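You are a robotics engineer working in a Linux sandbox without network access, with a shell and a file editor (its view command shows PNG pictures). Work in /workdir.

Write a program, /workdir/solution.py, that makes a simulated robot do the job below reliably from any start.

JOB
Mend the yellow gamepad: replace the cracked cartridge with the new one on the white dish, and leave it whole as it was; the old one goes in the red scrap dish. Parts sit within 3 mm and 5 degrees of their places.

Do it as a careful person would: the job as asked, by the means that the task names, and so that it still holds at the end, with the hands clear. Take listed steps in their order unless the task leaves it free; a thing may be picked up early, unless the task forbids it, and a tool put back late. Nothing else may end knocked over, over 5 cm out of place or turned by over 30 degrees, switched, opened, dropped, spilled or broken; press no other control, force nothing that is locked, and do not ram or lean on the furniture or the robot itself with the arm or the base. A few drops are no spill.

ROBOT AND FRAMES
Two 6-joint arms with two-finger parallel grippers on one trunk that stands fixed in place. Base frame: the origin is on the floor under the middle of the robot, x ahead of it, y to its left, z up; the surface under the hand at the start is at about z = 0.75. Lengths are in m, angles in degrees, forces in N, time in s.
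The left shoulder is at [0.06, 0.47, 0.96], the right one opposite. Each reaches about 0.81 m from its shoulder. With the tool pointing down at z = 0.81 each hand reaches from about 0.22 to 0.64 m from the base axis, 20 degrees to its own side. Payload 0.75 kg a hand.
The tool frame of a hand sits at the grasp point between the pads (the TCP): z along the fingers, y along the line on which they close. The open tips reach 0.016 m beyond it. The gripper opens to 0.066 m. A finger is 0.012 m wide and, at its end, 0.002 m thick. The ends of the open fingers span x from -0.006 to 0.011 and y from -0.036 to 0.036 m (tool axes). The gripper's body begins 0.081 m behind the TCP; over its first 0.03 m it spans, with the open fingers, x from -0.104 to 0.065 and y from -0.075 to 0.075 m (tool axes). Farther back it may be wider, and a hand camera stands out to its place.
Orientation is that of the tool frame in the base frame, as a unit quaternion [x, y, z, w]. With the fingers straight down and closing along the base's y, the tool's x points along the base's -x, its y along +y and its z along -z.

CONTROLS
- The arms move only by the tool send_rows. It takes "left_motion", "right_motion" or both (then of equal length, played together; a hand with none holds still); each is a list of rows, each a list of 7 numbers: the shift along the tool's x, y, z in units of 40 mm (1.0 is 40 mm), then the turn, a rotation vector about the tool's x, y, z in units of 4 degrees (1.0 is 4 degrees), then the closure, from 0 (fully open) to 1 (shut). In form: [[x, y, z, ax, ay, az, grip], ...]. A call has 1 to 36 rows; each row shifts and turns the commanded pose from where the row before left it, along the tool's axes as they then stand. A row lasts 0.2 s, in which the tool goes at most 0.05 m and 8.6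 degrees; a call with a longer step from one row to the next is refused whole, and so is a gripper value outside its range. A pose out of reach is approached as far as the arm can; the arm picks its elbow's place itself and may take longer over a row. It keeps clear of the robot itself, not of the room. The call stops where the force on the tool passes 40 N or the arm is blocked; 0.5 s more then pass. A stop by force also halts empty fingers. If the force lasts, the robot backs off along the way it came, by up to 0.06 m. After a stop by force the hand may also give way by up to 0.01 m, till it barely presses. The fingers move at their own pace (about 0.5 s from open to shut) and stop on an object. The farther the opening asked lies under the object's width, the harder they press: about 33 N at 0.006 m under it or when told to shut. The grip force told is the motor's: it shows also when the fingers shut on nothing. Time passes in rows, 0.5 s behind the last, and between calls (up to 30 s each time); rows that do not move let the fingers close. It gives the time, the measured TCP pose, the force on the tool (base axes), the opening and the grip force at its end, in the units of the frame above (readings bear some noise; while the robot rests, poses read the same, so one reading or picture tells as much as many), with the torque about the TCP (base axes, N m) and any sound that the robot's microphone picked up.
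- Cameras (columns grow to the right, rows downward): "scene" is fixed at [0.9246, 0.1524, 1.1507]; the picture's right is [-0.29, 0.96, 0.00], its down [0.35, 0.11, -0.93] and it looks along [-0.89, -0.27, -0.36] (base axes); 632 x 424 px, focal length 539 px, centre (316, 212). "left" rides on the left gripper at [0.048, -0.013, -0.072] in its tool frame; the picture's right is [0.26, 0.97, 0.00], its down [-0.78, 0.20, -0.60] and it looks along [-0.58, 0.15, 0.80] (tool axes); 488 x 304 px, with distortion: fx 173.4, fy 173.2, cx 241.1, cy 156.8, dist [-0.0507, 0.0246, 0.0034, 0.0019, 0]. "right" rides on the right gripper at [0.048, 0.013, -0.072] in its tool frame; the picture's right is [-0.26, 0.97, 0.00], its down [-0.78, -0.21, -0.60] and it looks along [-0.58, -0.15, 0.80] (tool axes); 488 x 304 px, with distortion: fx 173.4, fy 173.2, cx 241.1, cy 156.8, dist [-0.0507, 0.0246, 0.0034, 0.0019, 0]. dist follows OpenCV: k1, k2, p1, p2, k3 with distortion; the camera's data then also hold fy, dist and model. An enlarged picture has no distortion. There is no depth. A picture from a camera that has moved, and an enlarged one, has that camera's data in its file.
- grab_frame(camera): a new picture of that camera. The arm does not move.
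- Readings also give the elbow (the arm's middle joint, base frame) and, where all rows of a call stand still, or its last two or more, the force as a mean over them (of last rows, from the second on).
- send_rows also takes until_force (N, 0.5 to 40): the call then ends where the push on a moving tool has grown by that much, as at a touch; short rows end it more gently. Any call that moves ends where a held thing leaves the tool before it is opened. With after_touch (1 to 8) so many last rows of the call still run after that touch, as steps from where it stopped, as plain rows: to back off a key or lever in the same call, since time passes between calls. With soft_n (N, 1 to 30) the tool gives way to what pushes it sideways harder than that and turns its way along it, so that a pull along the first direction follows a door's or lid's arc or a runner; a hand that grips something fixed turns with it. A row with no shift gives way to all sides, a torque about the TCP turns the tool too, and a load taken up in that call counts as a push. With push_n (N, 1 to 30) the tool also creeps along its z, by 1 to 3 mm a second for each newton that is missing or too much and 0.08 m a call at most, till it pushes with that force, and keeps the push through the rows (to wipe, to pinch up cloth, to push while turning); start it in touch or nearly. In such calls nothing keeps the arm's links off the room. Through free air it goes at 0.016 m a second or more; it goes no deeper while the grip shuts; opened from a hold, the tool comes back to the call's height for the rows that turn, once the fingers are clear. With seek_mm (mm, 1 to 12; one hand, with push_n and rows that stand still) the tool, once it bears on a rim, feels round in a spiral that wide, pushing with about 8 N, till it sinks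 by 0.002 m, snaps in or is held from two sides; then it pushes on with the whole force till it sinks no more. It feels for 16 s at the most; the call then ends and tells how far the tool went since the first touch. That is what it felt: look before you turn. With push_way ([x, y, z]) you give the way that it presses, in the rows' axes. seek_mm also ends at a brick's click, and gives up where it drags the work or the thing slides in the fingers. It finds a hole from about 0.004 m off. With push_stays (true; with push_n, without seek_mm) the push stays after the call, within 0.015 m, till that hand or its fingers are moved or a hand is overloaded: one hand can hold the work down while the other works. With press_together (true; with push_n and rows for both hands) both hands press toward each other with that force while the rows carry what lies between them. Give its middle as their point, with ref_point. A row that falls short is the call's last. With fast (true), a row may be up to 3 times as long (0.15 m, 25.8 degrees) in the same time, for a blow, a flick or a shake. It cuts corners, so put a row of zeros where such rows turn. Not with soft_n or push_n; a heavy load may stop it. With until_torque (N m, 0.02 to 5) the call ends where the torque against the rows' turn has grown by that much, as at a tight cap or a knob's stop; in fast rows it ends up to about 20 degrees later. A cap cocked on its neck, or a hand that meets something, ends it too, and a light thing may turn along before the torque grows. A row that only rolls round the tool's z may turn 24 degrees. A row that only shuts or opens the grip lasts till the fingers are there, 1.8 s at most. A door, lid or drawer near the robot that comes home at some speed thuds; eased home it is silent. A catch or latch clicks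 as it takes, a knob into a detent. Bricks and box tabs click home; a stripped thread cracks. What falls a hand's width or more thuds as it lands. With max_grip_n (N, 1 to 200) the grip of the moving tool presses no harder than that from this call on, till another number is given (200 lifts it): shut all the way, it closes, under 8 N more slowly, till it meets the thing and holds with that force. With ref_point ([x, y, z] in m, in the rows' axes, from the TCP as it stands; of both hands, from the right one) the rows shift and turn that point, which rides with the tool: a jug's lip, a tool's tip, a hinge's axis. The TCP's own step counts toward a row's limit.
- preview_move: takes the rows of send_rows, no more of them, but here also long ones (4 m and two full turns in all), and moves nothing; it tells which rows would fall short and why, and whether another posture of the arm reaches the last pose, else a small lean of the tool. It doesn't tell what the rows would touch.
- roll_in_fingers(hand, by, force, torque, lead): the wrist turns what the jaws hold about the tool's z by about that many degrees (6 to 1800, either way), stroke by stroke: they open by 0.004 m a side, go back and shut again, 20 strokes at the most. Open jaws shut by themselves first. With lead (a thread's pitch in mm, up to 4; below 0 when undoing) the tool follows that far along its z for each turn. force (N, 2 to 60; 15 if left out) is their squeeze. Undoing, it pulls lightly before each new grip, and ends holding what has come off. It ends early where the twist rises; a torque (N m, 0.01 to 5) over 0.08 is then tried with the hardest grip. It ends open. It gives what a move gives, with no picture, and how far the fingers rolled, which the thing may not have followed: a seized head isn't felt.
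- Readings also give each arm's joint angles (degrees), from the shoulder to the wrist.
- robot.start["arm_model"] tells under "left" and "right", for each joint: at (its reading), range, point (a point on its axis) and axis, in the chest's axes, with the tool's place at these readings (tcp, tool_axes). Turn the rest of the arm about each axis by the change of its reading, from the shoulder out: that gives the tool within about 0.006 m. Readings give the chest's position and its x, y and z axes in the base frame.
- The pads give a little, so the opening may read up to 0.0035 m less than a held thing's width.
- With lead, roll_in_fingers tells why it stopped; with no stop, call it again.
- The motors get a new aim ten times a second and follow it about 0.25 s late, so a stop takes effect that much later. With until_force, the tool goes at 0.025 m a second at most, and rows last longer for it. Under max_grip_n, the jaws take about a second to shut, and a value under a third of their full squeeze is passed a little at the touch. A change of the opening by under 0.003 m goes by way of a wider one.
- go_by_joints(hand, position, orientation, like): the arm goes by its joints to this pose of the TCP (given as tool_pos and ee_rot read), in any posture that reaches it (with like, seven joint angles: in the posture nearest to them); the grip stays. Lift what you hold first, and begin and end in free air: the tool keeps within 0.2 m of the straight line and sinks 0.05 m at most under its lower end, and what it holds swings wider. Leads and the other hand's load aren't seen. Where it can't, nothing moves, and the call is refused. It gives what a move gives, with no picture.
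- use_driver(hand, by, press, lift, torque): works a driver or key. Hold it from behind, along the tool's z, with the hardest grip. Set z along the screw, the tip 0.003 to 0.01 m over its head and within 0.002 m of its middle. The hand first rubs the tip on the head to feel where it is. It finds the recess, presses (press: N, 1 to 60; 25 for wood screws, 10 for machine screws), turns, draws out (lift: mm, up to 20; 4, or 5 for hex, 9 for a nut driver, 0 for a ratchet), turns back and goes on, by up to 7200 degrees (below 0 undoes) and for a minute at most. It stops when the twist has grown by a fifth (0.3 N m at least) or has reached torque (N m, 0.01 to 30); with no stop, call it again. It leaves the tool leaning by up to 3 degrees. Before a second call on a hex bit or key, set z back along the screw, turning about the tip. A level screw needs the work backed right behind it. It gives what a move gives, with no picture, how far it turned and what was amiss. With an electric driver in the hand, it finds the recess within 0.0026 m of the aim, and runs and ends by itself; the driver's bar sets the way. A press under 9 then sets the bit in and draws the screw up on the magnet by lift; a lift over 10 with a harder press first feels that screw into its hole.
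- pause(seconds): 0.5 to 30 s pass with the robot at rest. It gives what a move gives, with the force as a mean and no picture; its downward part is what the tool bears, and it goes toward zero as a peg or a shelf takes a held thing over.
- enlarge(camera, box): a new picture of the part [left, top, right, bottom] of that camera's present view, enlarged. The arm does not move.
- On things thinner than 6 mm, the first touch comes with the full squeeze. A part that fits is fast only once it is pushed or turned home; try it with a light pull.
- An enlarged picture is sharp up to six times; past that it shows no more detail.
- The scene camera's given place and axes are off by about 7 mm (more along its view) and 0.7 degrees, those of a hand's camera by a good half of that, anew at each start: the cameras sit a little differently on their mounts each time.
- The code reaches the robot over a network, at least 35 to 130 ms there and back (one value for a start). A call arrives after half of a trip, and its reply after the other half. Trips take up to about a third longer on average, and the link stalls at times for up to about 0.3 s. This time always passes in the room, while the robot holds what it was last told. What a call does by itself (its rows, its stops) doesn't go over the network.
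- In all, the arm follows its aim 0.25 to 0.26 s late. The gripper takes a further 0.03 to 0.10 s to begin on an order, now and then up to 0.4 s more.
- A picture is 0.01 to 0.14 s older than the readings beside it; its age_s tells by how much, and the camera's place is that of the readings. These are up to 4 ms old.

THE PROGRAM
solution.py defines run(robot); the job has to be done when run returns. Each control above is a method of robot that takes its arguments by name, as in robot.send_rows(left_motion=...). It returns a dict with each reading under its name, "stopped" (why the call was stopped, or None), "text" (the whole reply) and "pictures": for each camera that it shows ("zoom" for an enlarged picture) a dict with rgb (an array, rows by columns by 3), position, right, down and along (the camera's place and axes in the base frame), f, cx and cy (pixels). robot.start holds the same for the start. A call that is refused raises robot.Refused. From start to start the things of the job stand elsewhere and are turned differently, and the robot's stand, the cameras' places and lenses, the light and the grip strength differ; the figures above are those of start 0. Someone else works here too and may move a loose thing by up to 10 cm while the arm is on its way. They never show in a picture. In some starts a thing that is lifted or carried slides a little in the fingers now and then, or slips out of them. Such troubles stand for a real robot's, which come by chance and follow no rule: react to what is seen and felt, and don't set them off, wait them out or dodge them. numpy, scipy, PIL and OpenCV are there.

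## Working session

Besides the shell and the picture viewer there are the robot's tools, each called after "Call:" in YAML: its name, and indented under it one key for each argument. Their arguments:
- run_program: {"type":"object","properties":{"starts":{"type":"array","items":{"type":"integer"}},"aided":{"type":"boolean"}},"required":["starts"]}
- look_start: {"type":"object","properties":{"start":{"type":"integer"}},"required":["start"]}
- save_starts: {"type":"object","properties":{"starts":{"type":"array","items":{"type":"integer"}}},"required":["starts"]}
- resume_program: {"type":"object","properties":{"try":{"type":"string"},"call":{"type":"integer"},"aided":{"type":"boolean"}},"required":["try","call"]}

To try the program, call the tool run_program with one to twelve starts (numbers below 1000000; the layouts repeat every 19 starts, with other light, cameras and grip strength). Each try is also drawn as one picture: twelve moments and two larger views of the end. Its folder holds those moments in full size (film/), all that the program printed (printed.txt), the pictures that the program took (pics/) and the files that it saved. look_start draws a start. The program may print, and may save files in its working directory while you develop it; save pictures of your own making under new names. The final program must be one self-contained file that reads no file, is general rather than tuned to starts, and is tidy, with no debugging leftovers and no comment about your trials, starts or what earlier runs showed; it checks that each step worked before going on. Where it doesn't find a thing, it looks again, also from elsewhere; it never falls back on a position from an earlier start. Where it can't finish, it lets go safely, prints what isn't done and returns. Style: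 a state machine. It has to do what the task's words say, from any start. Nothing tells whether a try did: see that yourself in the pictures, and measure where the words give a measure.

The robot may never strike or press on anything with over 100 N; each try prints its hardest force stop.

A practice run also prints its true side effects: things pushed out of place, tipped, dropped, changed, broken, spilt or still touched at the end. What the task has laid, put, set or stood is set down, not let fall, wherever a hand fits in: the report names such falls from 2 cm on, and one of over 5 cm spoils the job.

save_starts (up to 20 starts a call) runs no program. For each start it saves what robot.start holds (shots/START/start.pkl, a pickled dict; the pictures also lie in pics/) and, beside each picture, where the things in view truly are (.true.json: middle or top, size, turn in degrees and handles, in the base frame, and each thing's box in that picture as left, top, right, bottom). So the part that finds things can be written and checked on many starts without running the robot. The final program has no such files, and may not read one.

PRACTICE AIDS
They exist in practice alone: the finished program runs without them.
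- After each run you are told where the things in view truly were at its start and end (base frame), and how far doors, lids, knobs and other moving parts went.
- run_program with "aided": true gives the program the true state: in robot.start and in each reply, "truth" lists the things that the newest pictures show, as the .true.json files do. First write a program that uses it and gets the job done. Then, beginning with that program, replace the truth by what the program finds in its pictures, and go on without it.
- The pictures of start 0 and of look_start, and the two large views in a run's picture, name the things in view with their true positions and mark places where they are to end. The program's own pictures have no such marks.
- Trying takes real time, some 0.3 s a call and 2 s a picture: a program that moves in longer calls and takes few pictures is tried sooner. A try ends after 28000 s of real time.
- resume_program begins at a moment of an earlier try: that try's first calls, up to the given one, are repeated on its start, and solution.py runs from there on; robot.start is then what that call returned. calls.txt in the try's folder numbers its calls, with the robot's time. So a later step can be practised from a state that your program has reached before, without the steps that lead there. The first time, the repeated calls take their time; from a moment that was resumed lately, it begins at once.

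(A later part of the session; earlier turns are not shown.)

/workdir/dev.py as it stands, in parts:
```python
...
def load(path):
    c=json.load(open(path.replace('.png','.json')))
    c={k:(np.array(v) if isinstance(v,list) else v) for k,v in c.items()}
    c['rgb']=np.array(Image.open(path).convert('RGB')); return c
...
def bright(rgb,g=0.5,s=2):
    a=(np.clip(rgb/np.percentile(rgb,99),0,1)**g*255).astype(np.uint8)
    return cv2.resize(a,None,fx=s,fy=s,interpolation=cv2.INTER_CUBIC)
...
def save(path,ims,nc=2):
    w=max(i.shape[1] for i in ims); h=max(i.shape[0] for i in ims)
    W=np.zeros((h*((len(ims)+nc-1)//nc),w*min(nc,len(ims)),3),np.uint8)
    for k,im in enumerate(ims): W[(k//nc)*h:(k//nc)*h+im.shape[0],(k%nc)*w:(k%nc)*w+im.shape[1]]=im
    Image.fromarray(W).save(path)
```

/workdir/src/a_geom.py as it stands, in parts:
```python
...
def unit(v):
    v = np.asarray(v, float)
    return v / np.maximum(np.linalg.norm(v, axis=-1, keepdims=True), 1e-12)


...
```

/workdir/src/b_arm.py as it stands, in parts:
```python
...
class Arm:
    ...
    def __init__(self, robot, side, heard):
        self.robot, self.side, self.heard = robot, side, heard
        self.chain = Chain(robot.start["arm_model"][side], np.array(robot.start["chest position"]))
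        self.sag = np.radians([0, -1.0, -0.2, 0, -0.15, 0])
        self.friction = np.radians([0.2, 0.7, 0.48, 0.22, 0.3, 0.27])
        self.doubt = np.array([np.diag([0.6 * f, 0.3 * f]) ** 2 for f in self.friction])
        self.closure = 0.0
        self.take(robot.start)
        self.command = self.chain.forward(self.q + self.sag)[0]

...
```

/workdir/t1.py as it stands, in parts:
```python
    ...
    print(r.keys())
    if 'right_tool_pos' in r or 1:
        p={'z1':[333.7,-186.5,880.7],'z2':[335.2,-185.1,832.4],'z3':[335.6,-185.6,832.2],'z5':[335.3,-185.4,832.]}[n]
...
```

```bash
cd /workdir; cat src/x_dev.py; cat tmp/e4.py; cat tmp/e7.py
```

```text
import pickle
np.set_printoptions(precision=2,suppress=True,linewidth=200)
def tr(r,name): return [t for t in r['truth'] if t['name']==name and 'centre' in t]
def showtruth(r):
    print('   ',' '.join('%s %s y%d t%d;'%(t['name'].split()[0][:5],np.round(np.array(t['centre'])*1000).astype(int),t['yaw'],t['tilt']) for t in r['truth'] if 'centre' in t and t['name'] in ('yellow gamepad','cartridge','cracked cartridge','stick cover','thumb grip')))
def cam_mount(robot,side):
    s=robot.start; c=s['pictures'][side]
    T=pose(s[side+'_tool_pos'],from_quaternion(np.array(s[side+'_ee_rot'])))
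    return inverse(T)@pose(c['position'],np.c_[c['right'],c['down'],c['along']])
def look_pose(mount,target,dist,heading,lean):
    T=pose((0,0,0),tool_axes(heading,lean)); C=T@mount
    return shifted(T,np.array(target)-dist*unit(-C[:3,3]+T[:3,:3]@[0.012,0,0])-C[:3,3])
def zoom_at(robot,side,u,v,k):
    w,h=488/k/2,304/k/2
    return robot.enlarge(camera=side,box=[int(u-w),int(v-h),int(u+w),int(v+h)])
DEVLOG=[]
_take=Arm.take
def _take2(self,reply):
    _take(self,reply)
    if hasattr(self,'command') and not self.stopped:
        DEVLOG.append((self.side,self.q.copy(),self.command.copy(),self.force.copy(),np.array(reply[self.side+'_torque'])))
    self.reply=reply
Arm.take=_take2
def grasp_pose(frame,point,heading,lean):
    T=frame@pose(np.array(point)*MM,tool_axes(heading,lean)); return T@pose(-TIP)
def tip_in(frame,a): return apply(inverse(frame),apply(a.pose,TIP))*1000
def pack(v): return {k:x for k,x in v.__dict__.items() if k!='looks'}|dict(rgb=v.rgb.astype(np.uint8))
def resumed(robot,start,heard):
    now=robot.start; robot.start=pickle.load(open('/workdir/shots/%d/start.pkl'%start,'rb'))
    A={h:Hand(robot,h,heard) for h in ('right','left')}
    r=robot.pause(seconds=0.5)
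    for a in A.values(): a.take(r); a.command=a.chain.forward(a.q+a.sag)[0]; a.closure=1.0 if r[a.side+'_grip_force']>5 else 1-a.gap/0.066
    return A
def run(robot):
    heard=[]; shots=[]
    try: body(robot,heard,shots)
    finally: pickle.dump((shots,DEVLOG),open('log.pkl','wb'))
def body(robot,heard,shots):
    A={h:Hand(robot,h,heard) for h in ('right','left')}
    for a in A.values(): a.align()
    a=A['right']
    t=tr(robot.start,'stick cover')[0]; st=dict(pad=flat_pose(*t['centre'][:2],0.75,np.radians(t['yaw'])))
    parts=dict(shell=shell_solids(),cover=moved(cover_solids(),0,26.5),g1=moved(grip_solids(),22,37.5),g2=moved(grip_solids(),-22,37.5))
    lean=np.radians(15); H=np.pi
    a.move(grasp_pose(st['pad'],(150,0,100),H,lean),0.2)
    f=a.calibrate(); print('calib',f.share,(apply(f.pose,TIP)-TIP)*1000)
    b=A['left']; hp=st['pad']; HH=np.radians(25); HL=np.radians(40); spot=np.array([-43,-24,26.5])+[3.8*np.cos(HH),3.8*np.sin(HH),3.2]
    b.move(grasp_pose(hp,spot+(-30,0,110),HH,HL),0.2); f=b.calibrate(); print('calib',f.share)
    for h,rc in ((50,0.02),(14,0.004)):
        b.move(grasp_pose(hp,spot+(0,0,h),HH,HL),0.1)
        v,c=b.view(apply(hp,(0,0.006,0.03)),0.19)
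        for r in (rc,0.003): f=Fit([(v,c,sum(parts.values(),[]),[],[(finger_solids(b.gap),c@inverse(b.mount))])],hp,[.01]*3+[.03]*3,reach=r,pivot=(0,0,.03)); hp=f.pose
        print('holder sees',f.share,gap_between(st['pad'],hp)[:3]*1000)
    b.open_to(0.0)
    for d in (0,-3,-6):
        b.move(grasp_pose(hp,spot+(0,0,d),HH,HL),0.03,free=False); print('hold',d,tip_in(hp,b)-spot,b.force)
    a.move(grasp_pose(st['pad'],(0,0,90),H,lean),0.2)
    def shot(tag,point,width):
        v,c=a.view(point,width); shots.append(dict(tag=tag,view={k:x for k,x in v.__dict__.items() if k!='looks'}|dict(rgb=v.rgb.astype(np.uint8)),cam=c,tool=c@inverse(a.mount),gap=a.gap,pad=st['pad'],truth=a.reply.get('truth'))); return v,c
    def look(reach=0.003,tag='look'):
        pad=st['pad']; v,c=shot(tag,apply(pad,(0,0.006,0.03)),0.19)
        f=Fit([(v,c,sum(parts.values(),[]),[],[(finger_solids(a.gap),c@inverse(a.mount))])],pad,[.01]*3+[.03]*3,reach=reach,pivot=(0,0,.03)); st['pad']=shots[-1]['pad']=f.pose; return f
    look(0.02); look()
    def say(tag,p=None):
        print(tag,'t',a.reply['time_s'],'tip',tip_in(st['pad'],a),'F',a.force,'holder',a.reply['left_contact_force'],'gap',a.gap,heard,a.stopped or ''); heard.clear()
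    def reach(p,tol):
        for k in range(6):
            a.move(grasp_pose(st['pad'],p,H,lean),0.06)
            if k==0: look()
            e=tip_in(st['pad'],a)-p
            if np.abs(e).max()<tol: break
        say('reach %d'%k)
    def rest(): a.send([a.chain.forward(a.q+a.sag)[0]])
    def take(name,x,z,width,park):
        a.open_to((width+12)*MM)
        reach((x,0,62),3); reach((x,0,z),0.7); shot(name+' before',apply(st['pad'],(x*MM,0,z*MM)),0.09)
        a.open_to(0.0); say('closed'); showtruth(robot.grab_frame(camera='scene'))
        p0=a.pose
        for dz in (1.5,3,4.5,6,8,10,12,15):
            a.move(shifted(p0,st['pad'][:3,2]*dz*MM),0.02,free=False); pop='pop' in heard; say('lift %.1f'%dz)
            if pop: break
        else: raise Trouble('no pop')
        a.move(shifted(p0,st['pad'][:3,2]*15*MM),0.02,free=False); say('up')
        showtruth(robot.grab_frame(camera='scene'))
        parts.pop(name,None)
        a.move(shifted(p0,UP*0.04),0.06); shot(name+' held over pad',apply(a.pose,TIP),0.09)
        a.move(grasp_pose(st['pad'],(*park,z-base[name]+30),H,lean),0.15); shot(name+' held',apply(a.pose,TIP),0.09)
        a.move(grasp_pose(st['pad'],(*park,z-base[name]-2),H,lean),0.03,free=False); say('down'); rest()
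        a.open_to((width+10)*MM); say('open'); P=apply(a.pose,TIP)
        a.move(shifted(a.pose,UP*0.03),0.06); shot(name+' table',P,0.09); showtruth(robot.grab_frame(camera='scene'))
        a.move(shifted(a.pose,UP*0.04),0.1); a.open_to(0.066)
        a.move(grasp_pose(st['pad'],(0,0,75),H,lean),0.15); look(0.008,name+' off'); shot(name+' off',apply(st['pad'],(0,0,0.03)),0.10)
    base=dict(g1=37.5,g2=37.5,cover=26.5,cart=19)
    take('g1',22,48.5,20,(110,20))
    take('g2',-22,48.5,20,(110,-30))
    def tour(tag):
        for hd,ln,d in [(90,10,0.15),(180,-15,0.15),(180,40,0.15),(135,-15,0.15)]:
            a.move(look_pose(a.mount,apply(st['pad'],(0,0,0.03)),d,np.radians(hd),np.radians(ln)),0.2)
            look(0.008,tag); shot(tag,apply(st['pad'],(0,0,0.03)),0.10)
        a.move(grasp_pose(st['pad'],(0,0,85),H,lean),0.15); look(0.008)
    take('cover',0,30.5,30,(170,0))
    take('cart',22,29.8,22,(110,70))
    b.move(shifted(b.pose,UP*0.03),0.06,free=False); b.move(pose([0.25,0.3,1.0],tool_axes(-np.pi/2,0)),0.2)
    tour('tour socket')
def run(robot):
    heard=[]; shots=[]
    try: body(robot,heard,shots)
    finally: pickle.dump((shots,DEVLOG),open('log.pkl','wb'))
def body(robot,heard,shots):
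    A=resumed(robot,3,heard); a,b=A['right'],A['left']
    old=pickle.load(open('/workdir/runs/025_start3/log.pkl','rb'))[0][-1]; a.mount=inverse(old['tool'])@old['cam']; st=dict(pad=old['pad'])
    a.sag=np.radians([0,-0.82,-0.27,0.1,-0.13,0]); a.friction=np.radians([0.15,0.69,0.43,0.19,0.25,0.23]); a.align()
    lean=np.radians(20); H=np.pi; U=np.array([1e3,1e3,1e3,57,57,57])
    def shot(tag,point,width):
        v,c=a.view(point,width); shots.append(dict(tag=tag,view=pack(v),cam=c,tool=c@inverse(a.mount),gap=a.gap,pad=st['pad'])); return v,c
    def fingers(c): return (finger_solids(a.gap),c@inverse(a.mount))
    def rest(): a.send([a.chain.forward(a.q+a.sag)[0]])
    teal=cartridge_solids('teal'); st['held']=inverse(grasp_pose(np.eye(4),(0,0,10.5),0,lean)); st['S']=teal
    def inhand(piv,tag='held',w=0.06):
        v,c=shot(tag,apply(a.pose@st['held'],piv),w); tool=c@inverse(a.mount)
        f=Fit([(v,a.mount,st['S'],[(sum(parts.values(),[]),inverse(tool)@st['pad'])],[(finger_solids(a.gap),np.eye(4))])],st['held'],[.003,.0003,.003,.005,.03,.005],reach=0.004,pivot=piv)
        print('   inhand',round(f.share,2),gap_between(st['held']@pose(piv),f.pose@pose(piv))*U); st['held']=f.pose
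    parts=dict(shell=shell_solids(),s=moved(socket_solids(),22,19.5),c1=moved(cartridge_solids('teal',7),-22,19.5))
    def look(reach=0.005,tag='look'):
        pad=st['pad']; v,c=shot(tag,apply(pad,(0.0,0.006,0.03)),0.17); tool=c@inverse(a.mount)
        f=Fit([(v,c,sum(parts.values(),[]),[],([(st['S'],tool@st['held'])] if st['S'] else [])+[fingers(c)])],pad,[.01]*3+[.03]*3,reach=reach,pivot=(0,0,.026)); st['pad']=shots[-1]['pad']=f.pose
        if f.share<0.7: print('  look',round(f.share,2),gap_between(pad@pose(f.pivot),f.pose@pose(f.pivot))*U)
    def goal(x,y,z): return st['pad']@flat_pose(x*MM,y*MM,z*MM,H)@inverse(st['held'])
    def where(x,z): return gap_between(flat_pose(x*MM,0,z*MM,H),inverse(st['pad'])@a.pose@st['held'])*U
    def release(w):
        rest(); a.open_to(w*MM); st['S']=None; a.move(shifted(a.pose,UP*0.04),0.05,free=False); print('released',heard); heard.clear(); showtruth(robot.grab_frame(camera='scene'))
    inhand((0,0,.014)); look()
    for z in (29,23,18): a.move(goal(22,0,z),0.02,free=False); print(z,where(22,19.5),a.force)
    release(32); parts.pop('s'); parts['c2']=moved(cartridge_solids('teal',7),22,19.5)
    def pick(T,S,z,w,piv,vw):
        a.move(shifted(a.pose,UP*0.02),0.1); a.open_to((w+12)*MM)
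        for h,rc in ((z+55,0.015),(z+25,0.005)):
            a.move(grasp_pose(T,(0,0,h),0,lean),0.12)
            v,c=shot('pick',apply(T,piv),vw)
            for r in (rc,0.002): f=Fit([(v,c,S,[],[fingers(c)])],T,[.01]*3+[.02,.02,.1 if w>25 else 0.001],reach=r,pivot=piv); T=f.pose
            print('pick',round(f.share,2),tip_in(T,a))
        for k in range(6):
            a.move(grasp_pose(T,(0,0,z),0,lean),0.05); e=tip_in(T,a)-(0,0,z)
            if np.abs(e).max()<1: break
        a.open_to(0); st['held']=inverse(grasp_pose(np.eye(4),(0,0,z),0,lean)); st['S']=S
        a.move(shifted(a.pose,UP*0.06),0.06); inhand(piv,w=vw)
    def put(x,z,rim,offs,piv,vw):
        a.move(goal(x,0,rim+15),0.1); look(0.01); look(); inhand(piv,w=vw)
        for off in offs:
            a.move(goal(x+off[0],off[1],rim+4),0.04); look(); a.move(goal(x+off[0],off[1],rim+4),0.04); e0=where(x,z)
            a.move(goal(x+off[0],off[1],z+3),0.015,free=False); e1=where(x,z); F=a.force; look(); e2=where(x,z)
            print('OFF',off,e0[:3],'down',e1[:3],F,heard,'seen',e2)
            if off!=(0,0) and not heard: a.move(shifted(a.pose,st['pad'][:3,2]*(rim+4-z-e2[2])*MM),0.02,free=False); look(0.008)
            else: break
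        for d in (0,3,6,9,12,15,18):
            if 'snap' in heard: break
            a.move(goal(x,0,z-d),0.015,free=False); print('  press',d,where(x,z),a.force,heard)
        look(); inhand(piv,w=vw); print('  now',where(x,z)); heard.clear()
    frame=st['pad']@inverse(flat_pose(0.336,-0.187,0.75,np.radians(-91)))
    pick(frame@flat_pose(0.325,-0.352,0.75,np.radians(87)),cover_solids('black'),5,30,(0,0,.01),0.12)
    put(0,26.5,47.5,[(2,0),(0,2),(-2.5,0),(0,-2.5),(0,0)],(0,0,.01),0.12); release(40); parts['cover']=moved(cover_solids(),0,26.5); parts.pop('c1'); parts.pop('c2')
    for x,p in ((22,(0.298,-0.289)),(-22,(0.354,-0.291))):
        pick(frame@flat_pose(*p,0.75,np.radians(87)),grip_solids(),11,21,(0,0,.01),0.07)
        put(x,37.5,47.5,[(1.5,0),(0,2),(0,0)] if x>0 else [(-2.5,0),(0,-3),(0,0)],(0,0,.01),0.07); release(32); parts['g%d'%x]=moved(grip_solids(),x,37.5)
    a.move(shifted(a.pose,UP*0.05),0.1); look()
```

```bash
cd /workdir; cat tmp/e6.py; cat tmp/e8.py; cat t9.py; cat dev.py devfit.py vz.py; ls runs | tail -20; cat shots/4/pics/000_scene.true.json | head -c 3000
```

```text
def run(robot):
    heard=[]; shots=[]
    try: body(robot,heard,shots)
    finally: pickle.dump((shots,DEVLOG),open('log.pkl','wb'))
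def body(robot,heard,shots):
    A=resumed(robot,3,heard); a,b=A['right'],A['left']
    old=pickle.load(open('/workdir/runs/022_start3/log.pkl','rb'))[0][-1]; a.mount=inverse(old['tool'])@old['cam']; st=dict(pad=old['pad'])
    a.sag=np.radians([0,-0.82,-0.27,0.1,-0.13,0]); a.friction=np.radians([0.15,0.69,0.43,0.19,0.25,0.23]); a.align()
    lean=np.radians(20); H=np.pi
    def shot(tag,point,width):
        v,c=a.view(point,width); shots.append(dict(tag=tag,view=pack(v),cam=c,tool=c@inverse(a.mount),gap=a.gap,pad=st['pad'])); return v,c
    def fingers(c): return (finger_solids(a.gap),c@inverse(a.mount))
    def say(tag):
        print(tag,'t',a.reply['time_s'],'tip',tip_in(st['pad'],a),'F',a.force,'gap',a.gap,heard,a.stopped or ''); heard.clear()
    def rest(): a.send([a.chain.forward(a.q+a.sag)[0]])
    new=flat_pose(0.44,-0.024,0.75,np.radians(-166+180+90)); teal=cartridge_solids('teal')
    for h,rc in ((60,0.02),(35,0.005),(10.5,0.003)):
        a.move(grasp_pose(new,(0,0,h),0,lean),0.1)
        if h==60: a.open_to(0.04)
        v,c=shot('new',apply(new,(0,0,.014)),0.08)
        for r in (rc,0.002): f=Fit([(v,c,teal,[],[fingers(c)])],new,[.01]*3+[.02,.02,.1],reach=r,pivot=(0,0,.014)); new=f.pose
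        print('new',f.share,tip_in(new,a))
    for k in range(6):
        e=tip_in(new,a)-(0,0,11)
        if np.abs(e).max()<1: break
        a.move(grasp_pose(new,(0,0,11),0,lean),0.05); print(tip_in(new,a))
    a.open_to(0); say('closed'); st['held']=inverse(grasp_pose(np.eye(4),(0,0,10.5),0,lean))
    a.move(shifted(a.pose,UP*0.05),0.06)
    def inhand(solids,piv,tag='held',w=0.06):
        v,c=shot(tag,apply(a.pose@st['held'],piv),w); tool=c@inverse(a.mount)
        f=Fit([(v,a.mount,solids,[],[(finger_solids(a.gap),np.eye(4))])],st['held'],[.003,.0003,.003,.005,.03,.005],reach=0.003,pivot=piv)
        print('inhand',round(f.share,2),gap_between(st['held']@pose(piv),f.pose@pose(piv))*[1e3,1e3,1e3,57,57,57],np.sqrt(np.diag(f.variance))*[1e3,1e3,1e3,57,57,57]); st['held']=f.pose
    inhand(teal,(0,0,.014))
    padS=shell_solids()+moved(socket_solids(),22,19.5)+moved(cartridge_solids('teal',7),-22,19.5)
    def look(reach=0.003,tag='look',held=teal):
        pad=st['pad']; v,c=shot(tag,apply(pad,(0.011,0.006,0.03)),0.15); tool=c@inverse(a.mount)
        f=Fit([(v,c,padS,[],[(held,tool@st['held']),fingers(c)])],pad,[.01]*3+[.03]*3,reach=reach,pivot=(0.022,0,.026)); st['pad']=shots[-1]['pad']=f.pose
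        if f.share<0.7: print('  look',round(f.share,2),gap_between(pad@pose(f.pivot),f.pose@pose(f.pivot))*[1e3,1e3,1e3,57,57,57],np.sqrt(np.diag(f.variance))*[1e3,1e3,1e3,57,57,57])
    def goal(x,y,z): return st['pad']@flat_pose(x*MM,y*MM,z*MM,H)@inverse(st['held'])
    def where():
        d=gap_between(flat_pose(0.022,0,0.0195,H),inverse(st['pad'])@a.pose@st['held'])*[1e3,1e3,1e3,57,57,57]; return d
    a.move(goal(22,0,70),0.12); look(0.015); look(); inhand(teal,(0,0,.014))
    a.move(goal(22,0,36),0.06); look(); print(where())
    for off in [(0,0),(1,0),(0,-1),(-1.5,0),(0,1.5),(2,0),(0,-2),(1,1),(-1,1),(0,0),(0.5,-0.5),(-2.5,0),(0,0)]:
        a.move(goal(22+off[0],off[1],29),0.04); look(0.005); a.move(goal(22+off[0],off[1],29),0.04); e0=where()
        a.move(goal(22+off[0],off[1],23),0.015,free=False); e1=where(); F=a.force; look(0.005); e2=where()
        print('OFF',off,e0[:3],'down',e1[:3],F,heard,'seen',e2); heard.clear()
        if off==(0,0) and e2[2]<5.5:
            for z in (20,17,14): a.move(goal(22+off[0],off[1],z),0.015,free=False); print('  z',z,where(),a.force,heard); heard.clear()
            look(0.005); inhand(teal,(0,0,.014)); print('  now',where())
        a.move(shifted(a.pose,st['pad'][:3,2]*0.014),0.02,free=False); print('  up',where(),heard); heard.clear(); look(0.008)
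def run(robot):
    heard=[]; shots=[]
    try: body(robot,heard,shots)
    finally: pickle.dump((shots,DEVLOG),open('log.pkl','wb'))
def body(robot,heard,shots):
    A={h:Hand(robot,h,heard) for h in ('right','left')}
    for a in A.values(): a.align()
    S=shell_solids()+moved(cover_solids(),0,26.5)+moved(grip_solids(),22,37.5)+moved(grip_solids(),-22,37.5)
    def truth():
        r=robot.grab_frame(camera='scene'); t=(tr(r,'stick cover')+tr(robot.start,'stick cover'))[0]; return flat_pose(*t['centre'][:2],0.75,np.radians(t['yaw'])),r['truth']
    for side,s in (('right',-1),('left',1)): A[side].swing(pose([0.3,s*0.38,1.02],tool_axes(np.pi,0)))
    for side,s in (('right',-1),('left',1)):
        a=A[side]; pad,T=truth()
        def look(tag,wide=False):
            pad,T=truth()
            if wide:
                v=View(robot.grab_frame(camera=side)['pictures'][side]); c=v.told@inverse(a.told_mount)@a.mount
                shots.append(dict(tag='wide',side=side,view=pack(v),cam=c,tool=c@inverse(a.mount),gap=a.gap,pad=pad,truth=T))
            v,c=a.view(apply(pad,(0,0,0.03)),0.24 if wide else 0.19); tool=c@inverse(a.mount); p=pad
            for r in (0.03,0.004): f=Fit([(v,c,S,[],[(finger_solids(a.gap),tool)])],p,[.02]*3+[.07]*3,reach=r,pivot=(0,0,.03)); p=f.pose
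            shots.append(dict(tag=tag,side=side,view=pack(v),cam=c,tool=tool,gap=a.gap,pad=pad,fit=p,share=f.share,q=a.q,truth=T))
            true=pad@inverse(p)@tool; e=gap_between(tool,true)
            if f.share<0.6: print(side,tag,'share %.2f'%f.share)
        own=np.pi if side=='right' else 0; lean=np.radians(20)
        a.swing(pose([0.3,s*0.05,0.93],tool_axes(np.pi,0)))
        f=a.calibrate(); print(side,'calib %.2f'%f.share,(apply(f.pose,TIP)-TIP)*1000); a.open_to(0)
        for p,l in (((0.27,s*0.12,1.08),0),((0.34,s*0.12,1.08),-22)):
            a.swing(pose(p,tool_axes(np.pi,np.radians(l)))); look('survey',True)
        a.open_to(0.05)
        for hd,ln in ((own,20),(own,35),(own-s*0.6+s*1.2,20),(np.pi/2,20),(-np.pi/2,-10)):
            G=grasp_pose(pad,(0,0,80),hd,np.radians(ln))
            if a.chain.posture(shifted(G,UP*0.06),0.05) is None: continue
            a.swing(shifted(G,UP*0.06)); a.move(G); look('near %d %d'%(np.degrees(hd),ln)); a.move(shifted(G,UP*0.06))
        a.swing(pose([0.3,s*0.38,1.02],tool_axes(np.pi,0)))
from devfit import *
import sys
ims=[]
xs=np.arange(0.15,0.70,0.002); ys=np.arange(-0.42,0.32,0.002)
G=np.stack(np.meshgrid(xs,ys,indexing='ij'),-1); G=np.dstack([G,np.full(G.shape[:2],0.75)])
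for k in (1,4,8,12,15,6):
    S=pickle.load(open('runs/027_start%d/log.pkl'%k,'rb'))[0]
    for i,s in enumerate(S):
        if s['tag']=='wide' and S[i+1]['share']>0.6:
            v=unpack(s['view']); cam=s['pad']@inverse(S[i+1]['fit'])@s['cam']
            px=v.pixels(apply(inverse(cam),G)); rgb=sampled(v.rgb,px)*v.holds(px)[...,None]
            L=looks_of(cv2.GaussianBlur(rgb,(0,0),1.5)); m=L[...,1]-L[...,2]/1.5
            im=cv2.applyColorMap(np.uint8(np.clip((m+0.03)/0.12,0,1)*255),cv2.COLORMAP_TURBO)[...,::-1].copy(); im[L[...,0]<4.5]=0
            im=np.ascontiguousarray(im[::-1,::-1]); cv2.putText(im,'%d %s'%(k,s['side']),(2,14),0,0.5,(255,255,255),1); ims.append(im)
save('tmp/a.png',ims,5)
import numpy as np, pickle, cv2, json, glob
from PIL import Image
from scipy.spatial.transform import Rotation as Rot
np.set_printoptions(precision=2,suppress=True,linewidth=200)
def load(path):
    c=json.load(open(path.replace('.png','.json')))
    c={k:(np.array(v) if isinstance(v,list) else v) for k,v in c.items()}
    c['rgb']=np.array(Image.open(path).convert('RGB')); return c
def proj(c,P):
    d=np.atleast_2d(P)-c['position']
    z=d@c['along']; x=d@c['right']/z; y=d@c['down']/z
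    if 'dist' in c:
        k1,k2,p1,p2,k3=c['dist']; r2=x*x+y*y; k=1+k1*r2+k2*r2*r2
        x,y=x*k+2*p1*x*y+p2*(r2+2*x*x), y*k+p1*(r2+2*y*y)+2*p2*x*y
    return np.c_[c['cx']+c['f']*x,c['cy']+c.get('fy',c['f'])*y]
def bright(rgb,g=0.5,s=2):
    a=(np.clip(rgb/np.percentile(rgb,99),0,1)**g*255).astype(np.uint8)
    return cv2.resize(a,None,fx=s,fy=s,interpolation=cv2.INTER_CUBIC)
def dots(im,uv,s=2,col=(0,255,0),r=1):
    for u,v in uv:
        if abs(u)<5000 and abs(v)<5000: cv2.circle(im,(int(round(((u+.5)*s-.5)*16)),int(round(((v+.5)*s-.5)*16))),r*16,col,-1,cv2.LINE_AA,4)
def circ(c,r,n=40):
    a=np.linspace(0,2*np.pi,n,endpoint=False); return np.c_[c[0]+r*np.cos(a),c[1]+r*np.sin(a),np.full(n,c[2])]
def save(path,ims,nc=2):
    w=max(i.shape[1] for i in ims); h=max(i.shape[0] for i in ims)
    W=np.zeros((h*((len(ims)+nc-1)//nc),w*min(nc,len(ims)),3),np.uint8)
    for k,im in enumerate(ims): W[(k//nc)*h:(k//nc)*h+im.shape[0],(k%nc)*w:(k%nc)*w+im.shape[1]]=im
    Image.fromarray(W).save(path)
from dev import *
exec(open('src/a_geom.py').read()); exec(open('src/b_arm.py').read()); exec(open('src/c_fit.py').read())
from scipy.interpolate import CubicSpline
def draw(fit,k=0,s=2,g=0.6):
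    edges,camera,marks,found=fit.sets[k]
    im=bright(edges.view.rgb,g,s)
    o=sum(len(x[0].points) for x in fit.sets[:k]); good=fit.good[o:o+len(marks)]
    px=edges.view.pixels(apply(inverse(camera)@fit.pose,edges.points))
    dots(im,px[good],s,(0,255,0)); dots(im,px[~good],s,(255,0,0)); dots(im,marks[found&~good],s,(0,80,255))
    cv2.putText(im,'%.2f %d rms %.2f'%(fit.share,fit.count,np.sqrt(np.mean(fit.errors[fit.good]**2)) if fit.count else 9),(4,16),0,0.5,(255,255,255),1)
    return im
def rim_dist(view,solid,t,marks,normals):
    c=view.pixels(apply(t,solid.outline(t))); a=c; b=np.roll(c,-1,0); d=b-a
    w=np.clip(np.einsum('nmk,mk->nm',marks[:,None]-a,d)/np.maximum((d*d).sum(1),1e-9),0,1)
    v=marks[:,None]-(a+w[...,None]*d); dist=np.linalg.norm(v,axis=2); j=dist.argmin(1); i=np.arange(len(marks))
    return dist[i,j]*np.sign((v[i,j]*normals).sum(1))
def bundle(P,free,build,groups,prior=None,iters=3,reach=4,verbose=True,steps=None):
    """groups: list of dict(shots=[(view,cam,key,behind,ahead)], pose, guess, spread); build(P)->dict key->solids"""
    for it in range(iters):
        M=build(P); H=np.zeros((len(free),)*2); g=np.zeros(len(free)); tot=[]
        Ms=[build({**P,k:P[k]+0.05}) for k in free]
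        for G in groups:
            shots=[(v,c,M[key],bh,ah) for v,c,key,bh,ah in G['shots']]
            f=Fit(shots,G['guess'],G['spread'],reach=G.pop('reach',0.0005),start=G['pose'],pivot=G.get('pivot',(0,0,0)),axes=G.get('axes',np.eye(3))); f.refine(reach); G['pose']=f.pose; G['fit']=f
            A=[];B=[];E=[];W=[]
            keys={id(s[0]):s[2] for s in G['shots']}
            for edges,cam,marks,found in f.sets:
                key=keys[id(edges.view)]; t=inverse(cam)@f.pose; view=edges.view
                pts=apply(f.pose,edges.points); seen=apply(inverse(cam),pts)
                slope=np.c_[edges.normals,-(edges.normals*seen[:,:2]).sum(1)/seen[:,2]]; slope=(slope*view.f/seen[:,2:])@cam[:3,:3].T
                rows=np.c_[slope,np.cross(pts-apply(f.pose,f.pivot),slope)]
                e=np.zeros(len(marks)); Jp=np.zeros((len(marks),len(free)))
                for s in np.unique(edges.solid):
                    m=edges.solid==s; S=M[key][s]
                    e[m]=rim_dist(view,S,t,marks[m],edges.normals[m])
                    for j,Mj in enumerate(Ms):
                        Sj=Mj[key][s]
                        if not np.array_equal(Sj.points,S.points) or getattr(Sj,'radius',0)!=getattr(S,'radius',0) or getattr(Sj,'drop',0)!=getattr(S,'drop',0):
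                            Jp[m,j]=-(rim_dist(view,Sj,t,marks[m],edges.normals[m])-e[m])/0.05
                A.append(rows);B.append(Jp);E.append(e);W.append(found*edges.trust/(1+(e/1.0)**2)/1.5**2)
            A,B,E,W=map(np.concatenate,(A,B,E,W))
            Haa=(A.T*W)@A+f.prior; Hab=(A.T*W)@B; ga=A.T@(W*E)+f.prior@gap_between(f.pose@pose(f.pivot),f.guess)
            K=np.linalg.solve(Haa,Hab); H+=(B.T*W)@B-Hab.T@K; g+=B.T@(W*E)-K.T@ga; tot.append((f.share,np.sqrt((W*E*E).sum()/W.sum())))
        H+=np.eye(len(free))*0.5
        for k,(m,sd) in (prior or {}).items():
            if k in free: j=free.index(k); H[j,j]+=1/sd**2; g[j]+=(m-P[k])/sd**2
        d=np.linalg.solve(H,g); sd=np.sqrt(np.diag(np.linalg.inv(H)))
        for k,x in zip(free,d): P[k]+=float(np.clip(x,-1.5,1.5))
        if verbose: print('it',it,np.mean(tot,0),'max step %.2f'%np.abs(d).max())
    if verbose: print(', '.join('%s=%.2f(%.2f)'%(k,P[k],s) for k,s in zip(free,sd)))
    return P
exec(open('src/d_shapes.py').read())
def unpack(d):
    v=View.__new__(View); v.__dict__.update(d); v.rgb=v.rgb.astype(np.float32); v.looks=looks_of(cv2.GaussianBlur(v.rgb,(0,0),0.8)); return v
def grasp_pose(frame,point,heading,lean):
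    T=frame@pose(np.array(point)*MM,tool_axes(heading,lean)); return T@pose(-TIP)
import sys
from dev import *
d=sys.argv[1]; pat=sys.argv[2] if len(sys.argv)>2 else '*zoom'; nc=int(sys.argv[3]) if len(sys.argv)>3 else 3; s=float(sys.argv[4]) if len(sys.argv)>4 else 1
fs=sorted(glob.glob(f'runs/{d}*/pics/{pat}.png'))
ims=[]
for f in fs:
    im=bright(np.array(Image.open(f).convert('RGB')),0.6,s)
    cv2.putText(im,f.split('/')[-1][:-4],(2,12),0,0.4,(0,255,0),1); ims.append(im)
save('tmp/a.png',ims,nc)
015_start24
015_start27
015_start29
016_start3
017_start3
018_start3
019_start3
020_start3
021_start3
022_start3
023_start3
024_start3
025_start3
026_start3
027_start1
027_start12
027_start15
027_start4
027_start6
027_start8
{"time_s": 0.0, "things": [{"name": "yellow gamepad", "centre": [0.393, -0.079, 0.765], "size": [0.153, 0.096, 0.029], "yaw": -81.0, "tilt": 0, "foot_top_z": [0.75, 0.779], "box": [226, 298, 353, 381]}, {"name": "cartridge", "centre": [0.56, -0.048, 0.764], "size": [0.022, 0.022, 0.028], "yaw": -70.0, "tilt": 0, "foot_top_z": [0.75, 0.778], "box": [411, 374, 437, 406]}, {"name": "stick cover", "centre": [0.399, -0.078, 0.781], "size": [0.076, 0.03, 0.01], "yaw": -81.0, "tilt": 0, "foot_top_z": [0.776, 0.787], "box": [269, 308, 324, 347]}, {"name": "thumb grip", "centre": [0.395, -0.056, 0.796], "size": [0.021, 0.021, 0.017], "yaw": -81.0, "tilt": 0, "foot_top_z": [0.787, 0.804], "box": [300, 298, 317, 319]}, {"name": "thumb grip", "centre": [0.402, -0.1, 0.796], "size": [0.021, 0.021, 0.017], "yaw": -81.0, "tilt": 0, "foot_top_z": [0.787, 0.804], "box": [277, 313, 295, 335]}, {"name": "red scrap dish", "top": [0.515, 0.022, 0.754], "size": [0.069, 0.059], "yaw": -90.0}, {"name": "white dish", "centre": [0.498, -0.138, 0.754], "size": [0.075, 0.065, 0.008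], "yaw": -90.0, "tilt": 0, "foot_top_z": [0.75, 0.758], "box": [278, 378, 362, 424]}, {"name": "service card", "centre": [0.569, -0.175, 0.79], "size": [0.125, 0.05, 0.081], "yaw": -90.0, "tilt": 0, "foot_top_z": [0.75, 0.831], "box": [325, 366, 409, 424]}, {"name": "red scrap dish", "centre": [0.515, 0.022, 0.758], "size": [0.075, 0.065, 0.016], "yaw": -90.0, "tilt": 0, "foot_top_z": [0.75, 0.766], "box": [389, 323, 465, 375]}, {"name": "kitchen scale tare button", "centre": [0.624, -0.085, 0.769], "handles": [[0.624, -0.085, 0.771]], "moves": "slides", "axis": [0.0, 0.0, -1.0], "now": -0.0, "shut_open": [0.0, 0.002]}, {"name": "cordless soldering iron", "centre": [0.628, -0.283, 0.762], "size": [0.169, 0.022, 0.019], "yaw": -90.0, "tilt": 0, "foot_top_z": [0.753, 0.772]}]}
```

View /workdir/start0/pics/000_scene.png

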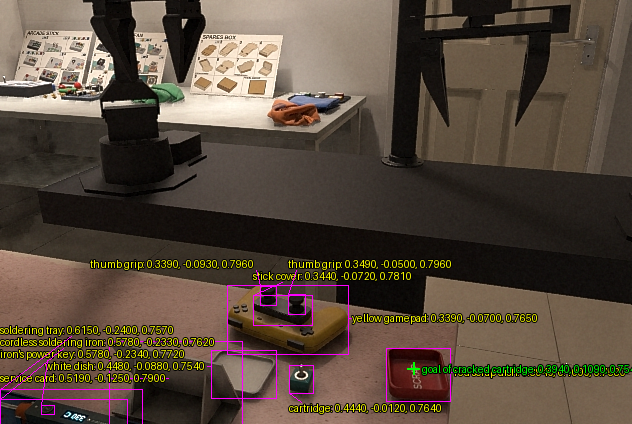

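```bash
cd /workdir; cat > t10.py <<'EOF'
from devfit import *
for k in range(19):
    T={}
    for cam in ('scene','left','right'):
        try:
            for t in json.load(open(f'shots/{k}/pics/000_{cam}.true.json'))['things']:
                if 'centre' in t and 'size' in t: T.setdefault(t['name'],t)
        except Exception as e: pass
    s=pickle.load(open(f'shots/{k}/start.pkl','rb'))
    def f(n): 
        t=T.get(n); return '%s(%d,%d,y%d)'%(n.split()[0][:4],t['centre'][0]*1000,t['centre'][1]*1000,t['yaw']) if t else n[:4]+'?'
    print(k,*(f(n) for n in ('stick cover','cartridge','red scrap dish','white dish','service card')),np.round(s['left_tool_pos'],2),np.round(s['right_tool_pos'],2))
print(sorted(T)); print(s['arm_model']['right'])
ims=[]
for k in (0,4,8,12,15,18):
    for cam in ('left','right'):
        im=bright(load(f'shots/{k}/pics/000_{cam}.png')['rgb'],0.6,1); cv2.putText(im,'%d %s'%(k,cam),(2,14),0,0.5,(0,255,0),1); ims.append(im)
save('tmp/a.png',ims,4)
EOF
python t10.py
```

```text
0 stic(344,-72,y-104) cart(444,-12,y92) red(394,109,y-167) whit(448,-88,y-90) serv(519,-125,y-90) [0.32 0.14 1.05] [ 0.35 -0.23  1.08]
1 stic(402,106,y-75) cart(368,-33,y-79) red(515,122,y-90) whit(498,-38,y-90) serv(569,-75,y-90) [0.37 0.27 1.07] [ 0.28 -0.06  1.05]
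2 stic(280,24,y-99) cart(328,-105,y-32) red(404,79,y-18) whit(398,-38,y-90) serv(469,-75,y-90) [0.37 0.19 1.01] [ 0.32 -0.16  1.03]
3 stic(333,-185,y-92) cart(440,-24,y-166) red(323,-26,y-81) whit(448,-188,y-90) serv(519,-225,y-90) [0.35 0.03 0.96] [ 0.37 -0.39  1.03]
4 stic(399,-78,y-81) cart(560,-48,y-70) red(515,22,y-90) whit(498,-138,y-90) serv(569,-175,y-90) [0.28 0.09 1.08] [ 0.31 -0.16  1.04]
5 stic(342,44,y-103) cart(484,-13,y128) red(465,72,y-90) whit(448,-88,y-90) serv(519,-125,y-90) [0.26 0.12 1.07] [ 0.34 -0.09  0.97]
6 stic(341,-170,y-100) cart(337,20,y151) red(433,-20,y15) whit(448,-138,y-90) serv(519,-175,y-90) [0.35 0.03 0.99] [ 0.36 -0.33  1.  ]
7 stic(381,-92,y-74) cart(421,-290,y18) red(516,-89,y75) whit(498,-188,y-90) serv(569,-225,y-90) [0.34 0.07 0.97] [ 0.44 -0.31  1.  ]
8 stic(345,158,y-80) cart(457,145,y-161) red(308,9,y-79) whit(448,12,y-90) serv(519,-25,y-90) [0.37 0.42 1.06] [0.29 0.01 1.04]
9 stic(397,-93,y-98) cart(371,35,y-92) red(517,-4,y-149) whit(498,-138,y-90) serv(569,-175,y-90) [0.28 0.08 1.05] [ 0.34 -0.24  1.08]
10 stic(340,-178,y-98) cart(436,-84,y-102) red(369,-7,y-15) whit(448,-188,y-90) serv(519,-225,y-90) [ 0.35 -0.01  0.96] [ 0.33 -0.26  1.05]
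11 stic(385,39,y-82) cart(537,-12,y-177) red(515,72,y-90) whit(498,-88,y-90) serv(569,-125,y-90) [0.38 0.18 1.01] [ 0.28 -0.08  1.06]
12 stic(435,4,y-83) cart(494,-186,y-8) red(565,72,y-90) whit(548,-88,y-90) serv(619,-125,y-90) [0.32 0.14 1.06] [ 0.38 -0.17  0.99]
13 stic(332,-70,y-87) cart(410,-101,y-95) red(465,-28,y-90) whit(448,-188,y-90) serv(519,-225,y-90) [0.34 0.08 1.03] [ 0.35 -0.22  1.02]
14 stic(399,-34,y-89) cart(430,-213,y143) red(515,22,y-90) whit(498,-138,y-90) serv(569,-175,y-90) [0.34 0.07 1.  ] [ 0.42 -0.29  1.03]
15 stic(282,32,y-113) cart(445,41,y55) red(415,122,y-90) whit(398,-38,y-90) serv(469,-75,y-90) [0.34 0.25 1.09] [ 0.34 -0.1   1.03]
16 stic(325,-145,y-95) cart(469,-59,y-163) red(356,28,y-105) whit(448,-138,y-90) serv(519,-175,y-90) [0.29 0.03 1.06] [ 0.33 -0.26  1.02]
17 stic(340,-59,y-95) cart(331,-179,y116) red(453,-53,y-153) whit(448,-188,y-90) serv(519,-225,y-90) [0.29 0.03 1.05] [ 0.39 -0.25  1.05]
18 stic(386,23,y-107) cart(456,-202,y77) red(515,72,y-90) whit(498,-88,y-90) serv(569,-125,y-90) [0.33 0.12 1.03] [ 0.33 -0.14  1.03]
['cartridge', 'cordless soldering iron', 'red scrap dish', 'service card', 'stick cover', 'thumb grip', 'white dish', 'yellow gamepad']
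{'at': [51.49, 13.85, 0.0, 77.8, -0.01, 89.38, 51.3], 'range': [[-175.0, 175.0], [-104.0, 70.0], [0.0, 0.0], [2.0, 178.0], [-175.0, 175.0], [-105.0, 126.0], [-175.0, 175.0]], 'point': [[0.06, -0.47, -0.048], [0.06, -0.47, 0.0], [0.06, -0.47, 0.0], [0.1407, -0.3686, 0.277], [0.2652, -0.2121, 0.2713], [0.3274, -0.1339, 0.2684], [0.3263, -0.1354, 0.1637]], 'axis': [[0.0, 0.0, 1.0], [-0.7825, 0.6226, 0.0], [0.0, 0.0, 0.0], [-0.7825, 0.6226, 0.0], [0.6223, 0.7822, -0.0287], [-0.7826, 0.6226, -0.0002], [-0.0109, -0.0141, -0.9998]], 'slides': [False, False, False, False, False, False, False], 'tcp': [0.3253, -0.1367, 0.0687], 'tool_axes': [[-0.9999, -0.0026, 0.0102], [-0.0027, 0.9999, -0.0141], [-0.0101, -0.0141, -0.9998]]}
```

View /workdir/tmp/a.png

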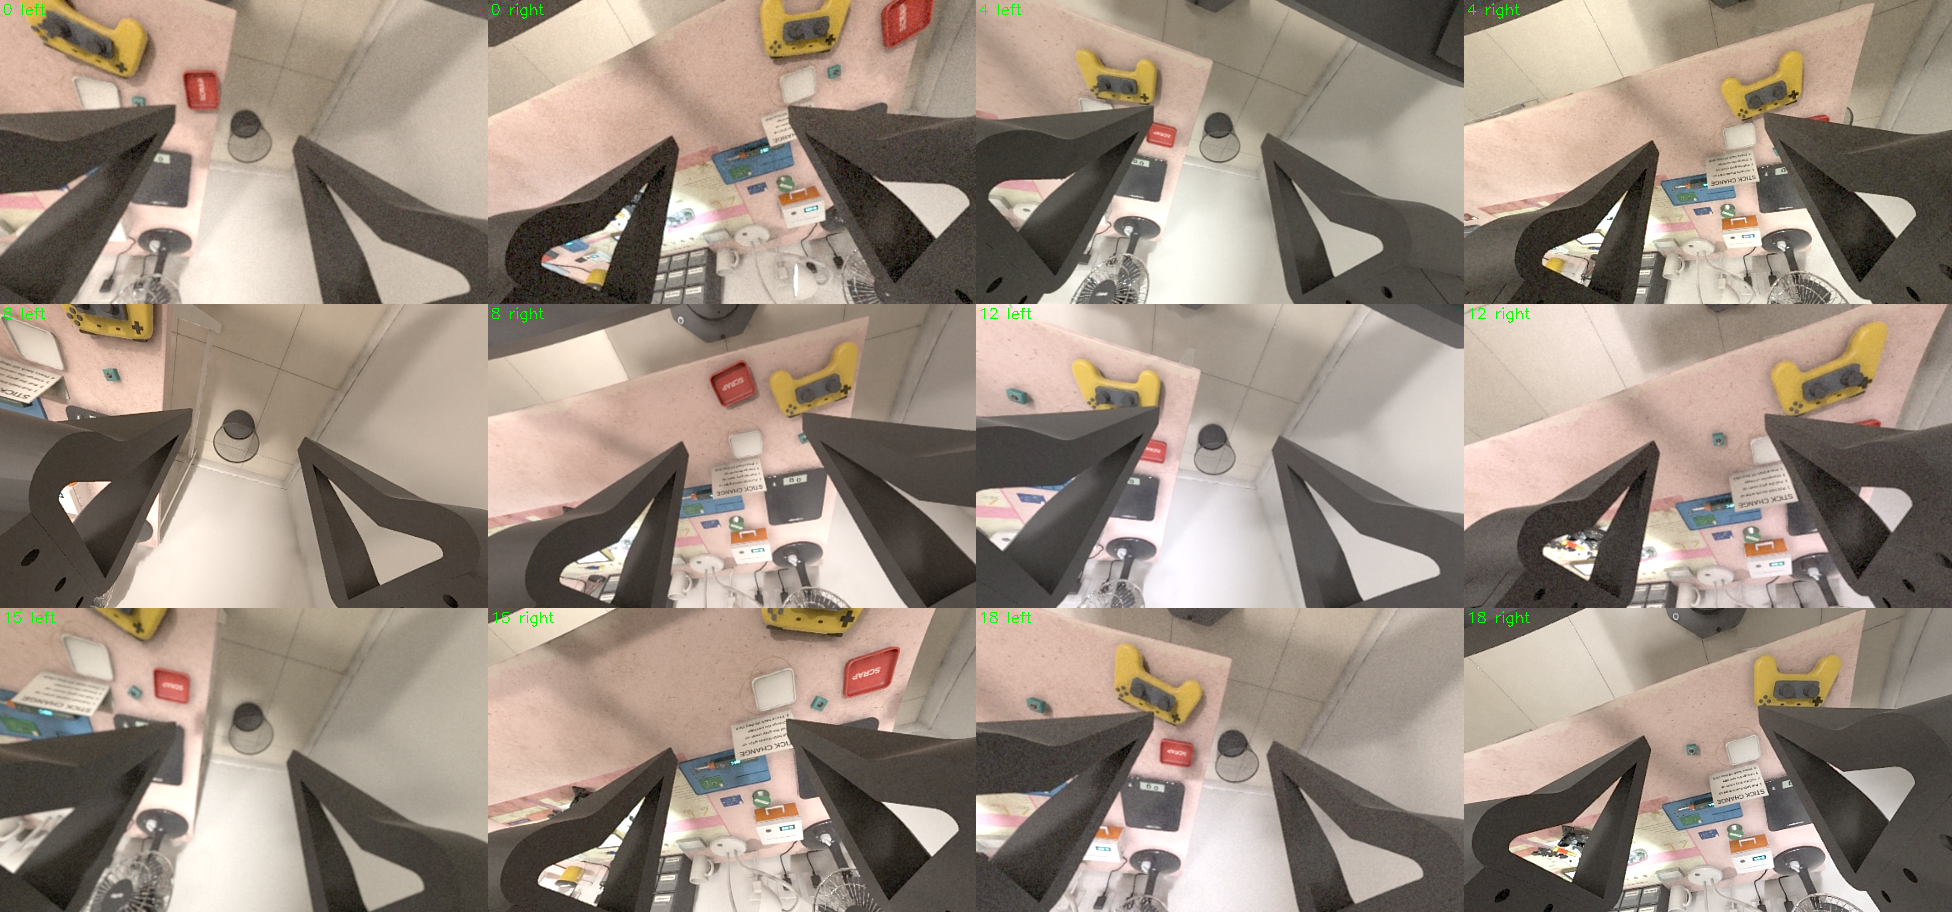

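```bash
cd /workdir; cat > t10.py <<'EOF'
from devfit import *
c=load('shots/0/pics/000_scene.png')
def ray(u,v): return unit(c['right']*(u-c['cx'])/c['f']+c['down']*(v-c['cy'])/c['f']+c['along'])
for nm,(u,v) in dict(base=(125,176)).items():
    r=ray(u,v); t=(0.06-c['position'][0])/r[0]; print(nm,(c['position']+t*r)*1000)
for z in (0.83,0.84,0.85,0.86):
    print(z,[np.round((c['position']+ray(u,v)*(z-c['position'][2])/ray(u,v)[2])*1000) for u,v in ((40,196),(300,222),(620,256),(220,142),(620,165))])
for k in (0,3,8,15):
    s=pickle.load(open(f'shots/{k}/start.pkl','rb')); print(s['chest position'],s['pictures']['scene']['position'])
ims=[bright(load(f'shots/{k}/pics/000_scene.png')['rgb'],0.45,1.3) for k in (3,10)]
import os
print(os.listdir('runs/022_start3/film'))
fs=sorted(glob.glob('runs/022_start3/film/*'))
ims+=[bright(np.array(Image.open(f).convert('RGB')),0.45,1) for f in (fs[3],fs[6])]
print([i.shape for i in ims])
save('tmp/a.png',ims,2)
EOF
python t10.py; grep -n -i enlarge runs/027_start1/calls.txt | head -3; ls runs/027_start1
```

```text
base [  60.   -507.15  832.25]
0.83 [array([ 201., -584.,  830.]), array([ 182., -101.,  830.]), array([170., 355., 830.]), array([-258., -458.,  830.]), array([-321.,  448.,  830.])]
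0.84 [array([ 224., -561.,  840.]), array([205., -93., 840.]), array([194., 348., 840.]), array([-221., -439.,  840.]), array([-283.,  439.,  840.])]
0.85 [array([ 246., -538.,  850.]), array([228., -85., 850.]), array([217., 342., 850.]), array([-184., -420.,  850.]), array([-244.,  429.,  850.])]
0.86 [array([ 269., -515.,  860.]), array([251., -77., 860.]), array([241., 336., 860.]), array([-147., -401.,  860.]), array([-205.,  420.,  860.])]
[-0.0001, 0.0002, 0.96] [0.92 0.15 1.15]
[-0.0001, 0.0, 0.9601] [ 0.04 -0.81  1.22]
[-0.0001, -0.0, 0.9598] [0.94 0.47 1.16]
[-0.0001, -0.0001, 0.96] [0.83 0.44 1.09]
['02_32s.png', '06_78s.png', '10_125s.png', '05_66s.png', '09_114s.png', '00_0s.png', '04_56s.png', '11_143s.png', '01_21s.png', '03_43s.png', '07_88s.png', '08_100s.png']
[(551, 822, 3), (551, 822, 3), (400, 640, 3), (400, 640, 3)]
8:8 14.0 s enlarge
10:10 15.2 s enlarge
15:15 19.0 s enlarge
calls.txt
film
film.png
log.pkl
pics
printed.txt
solution.py
```

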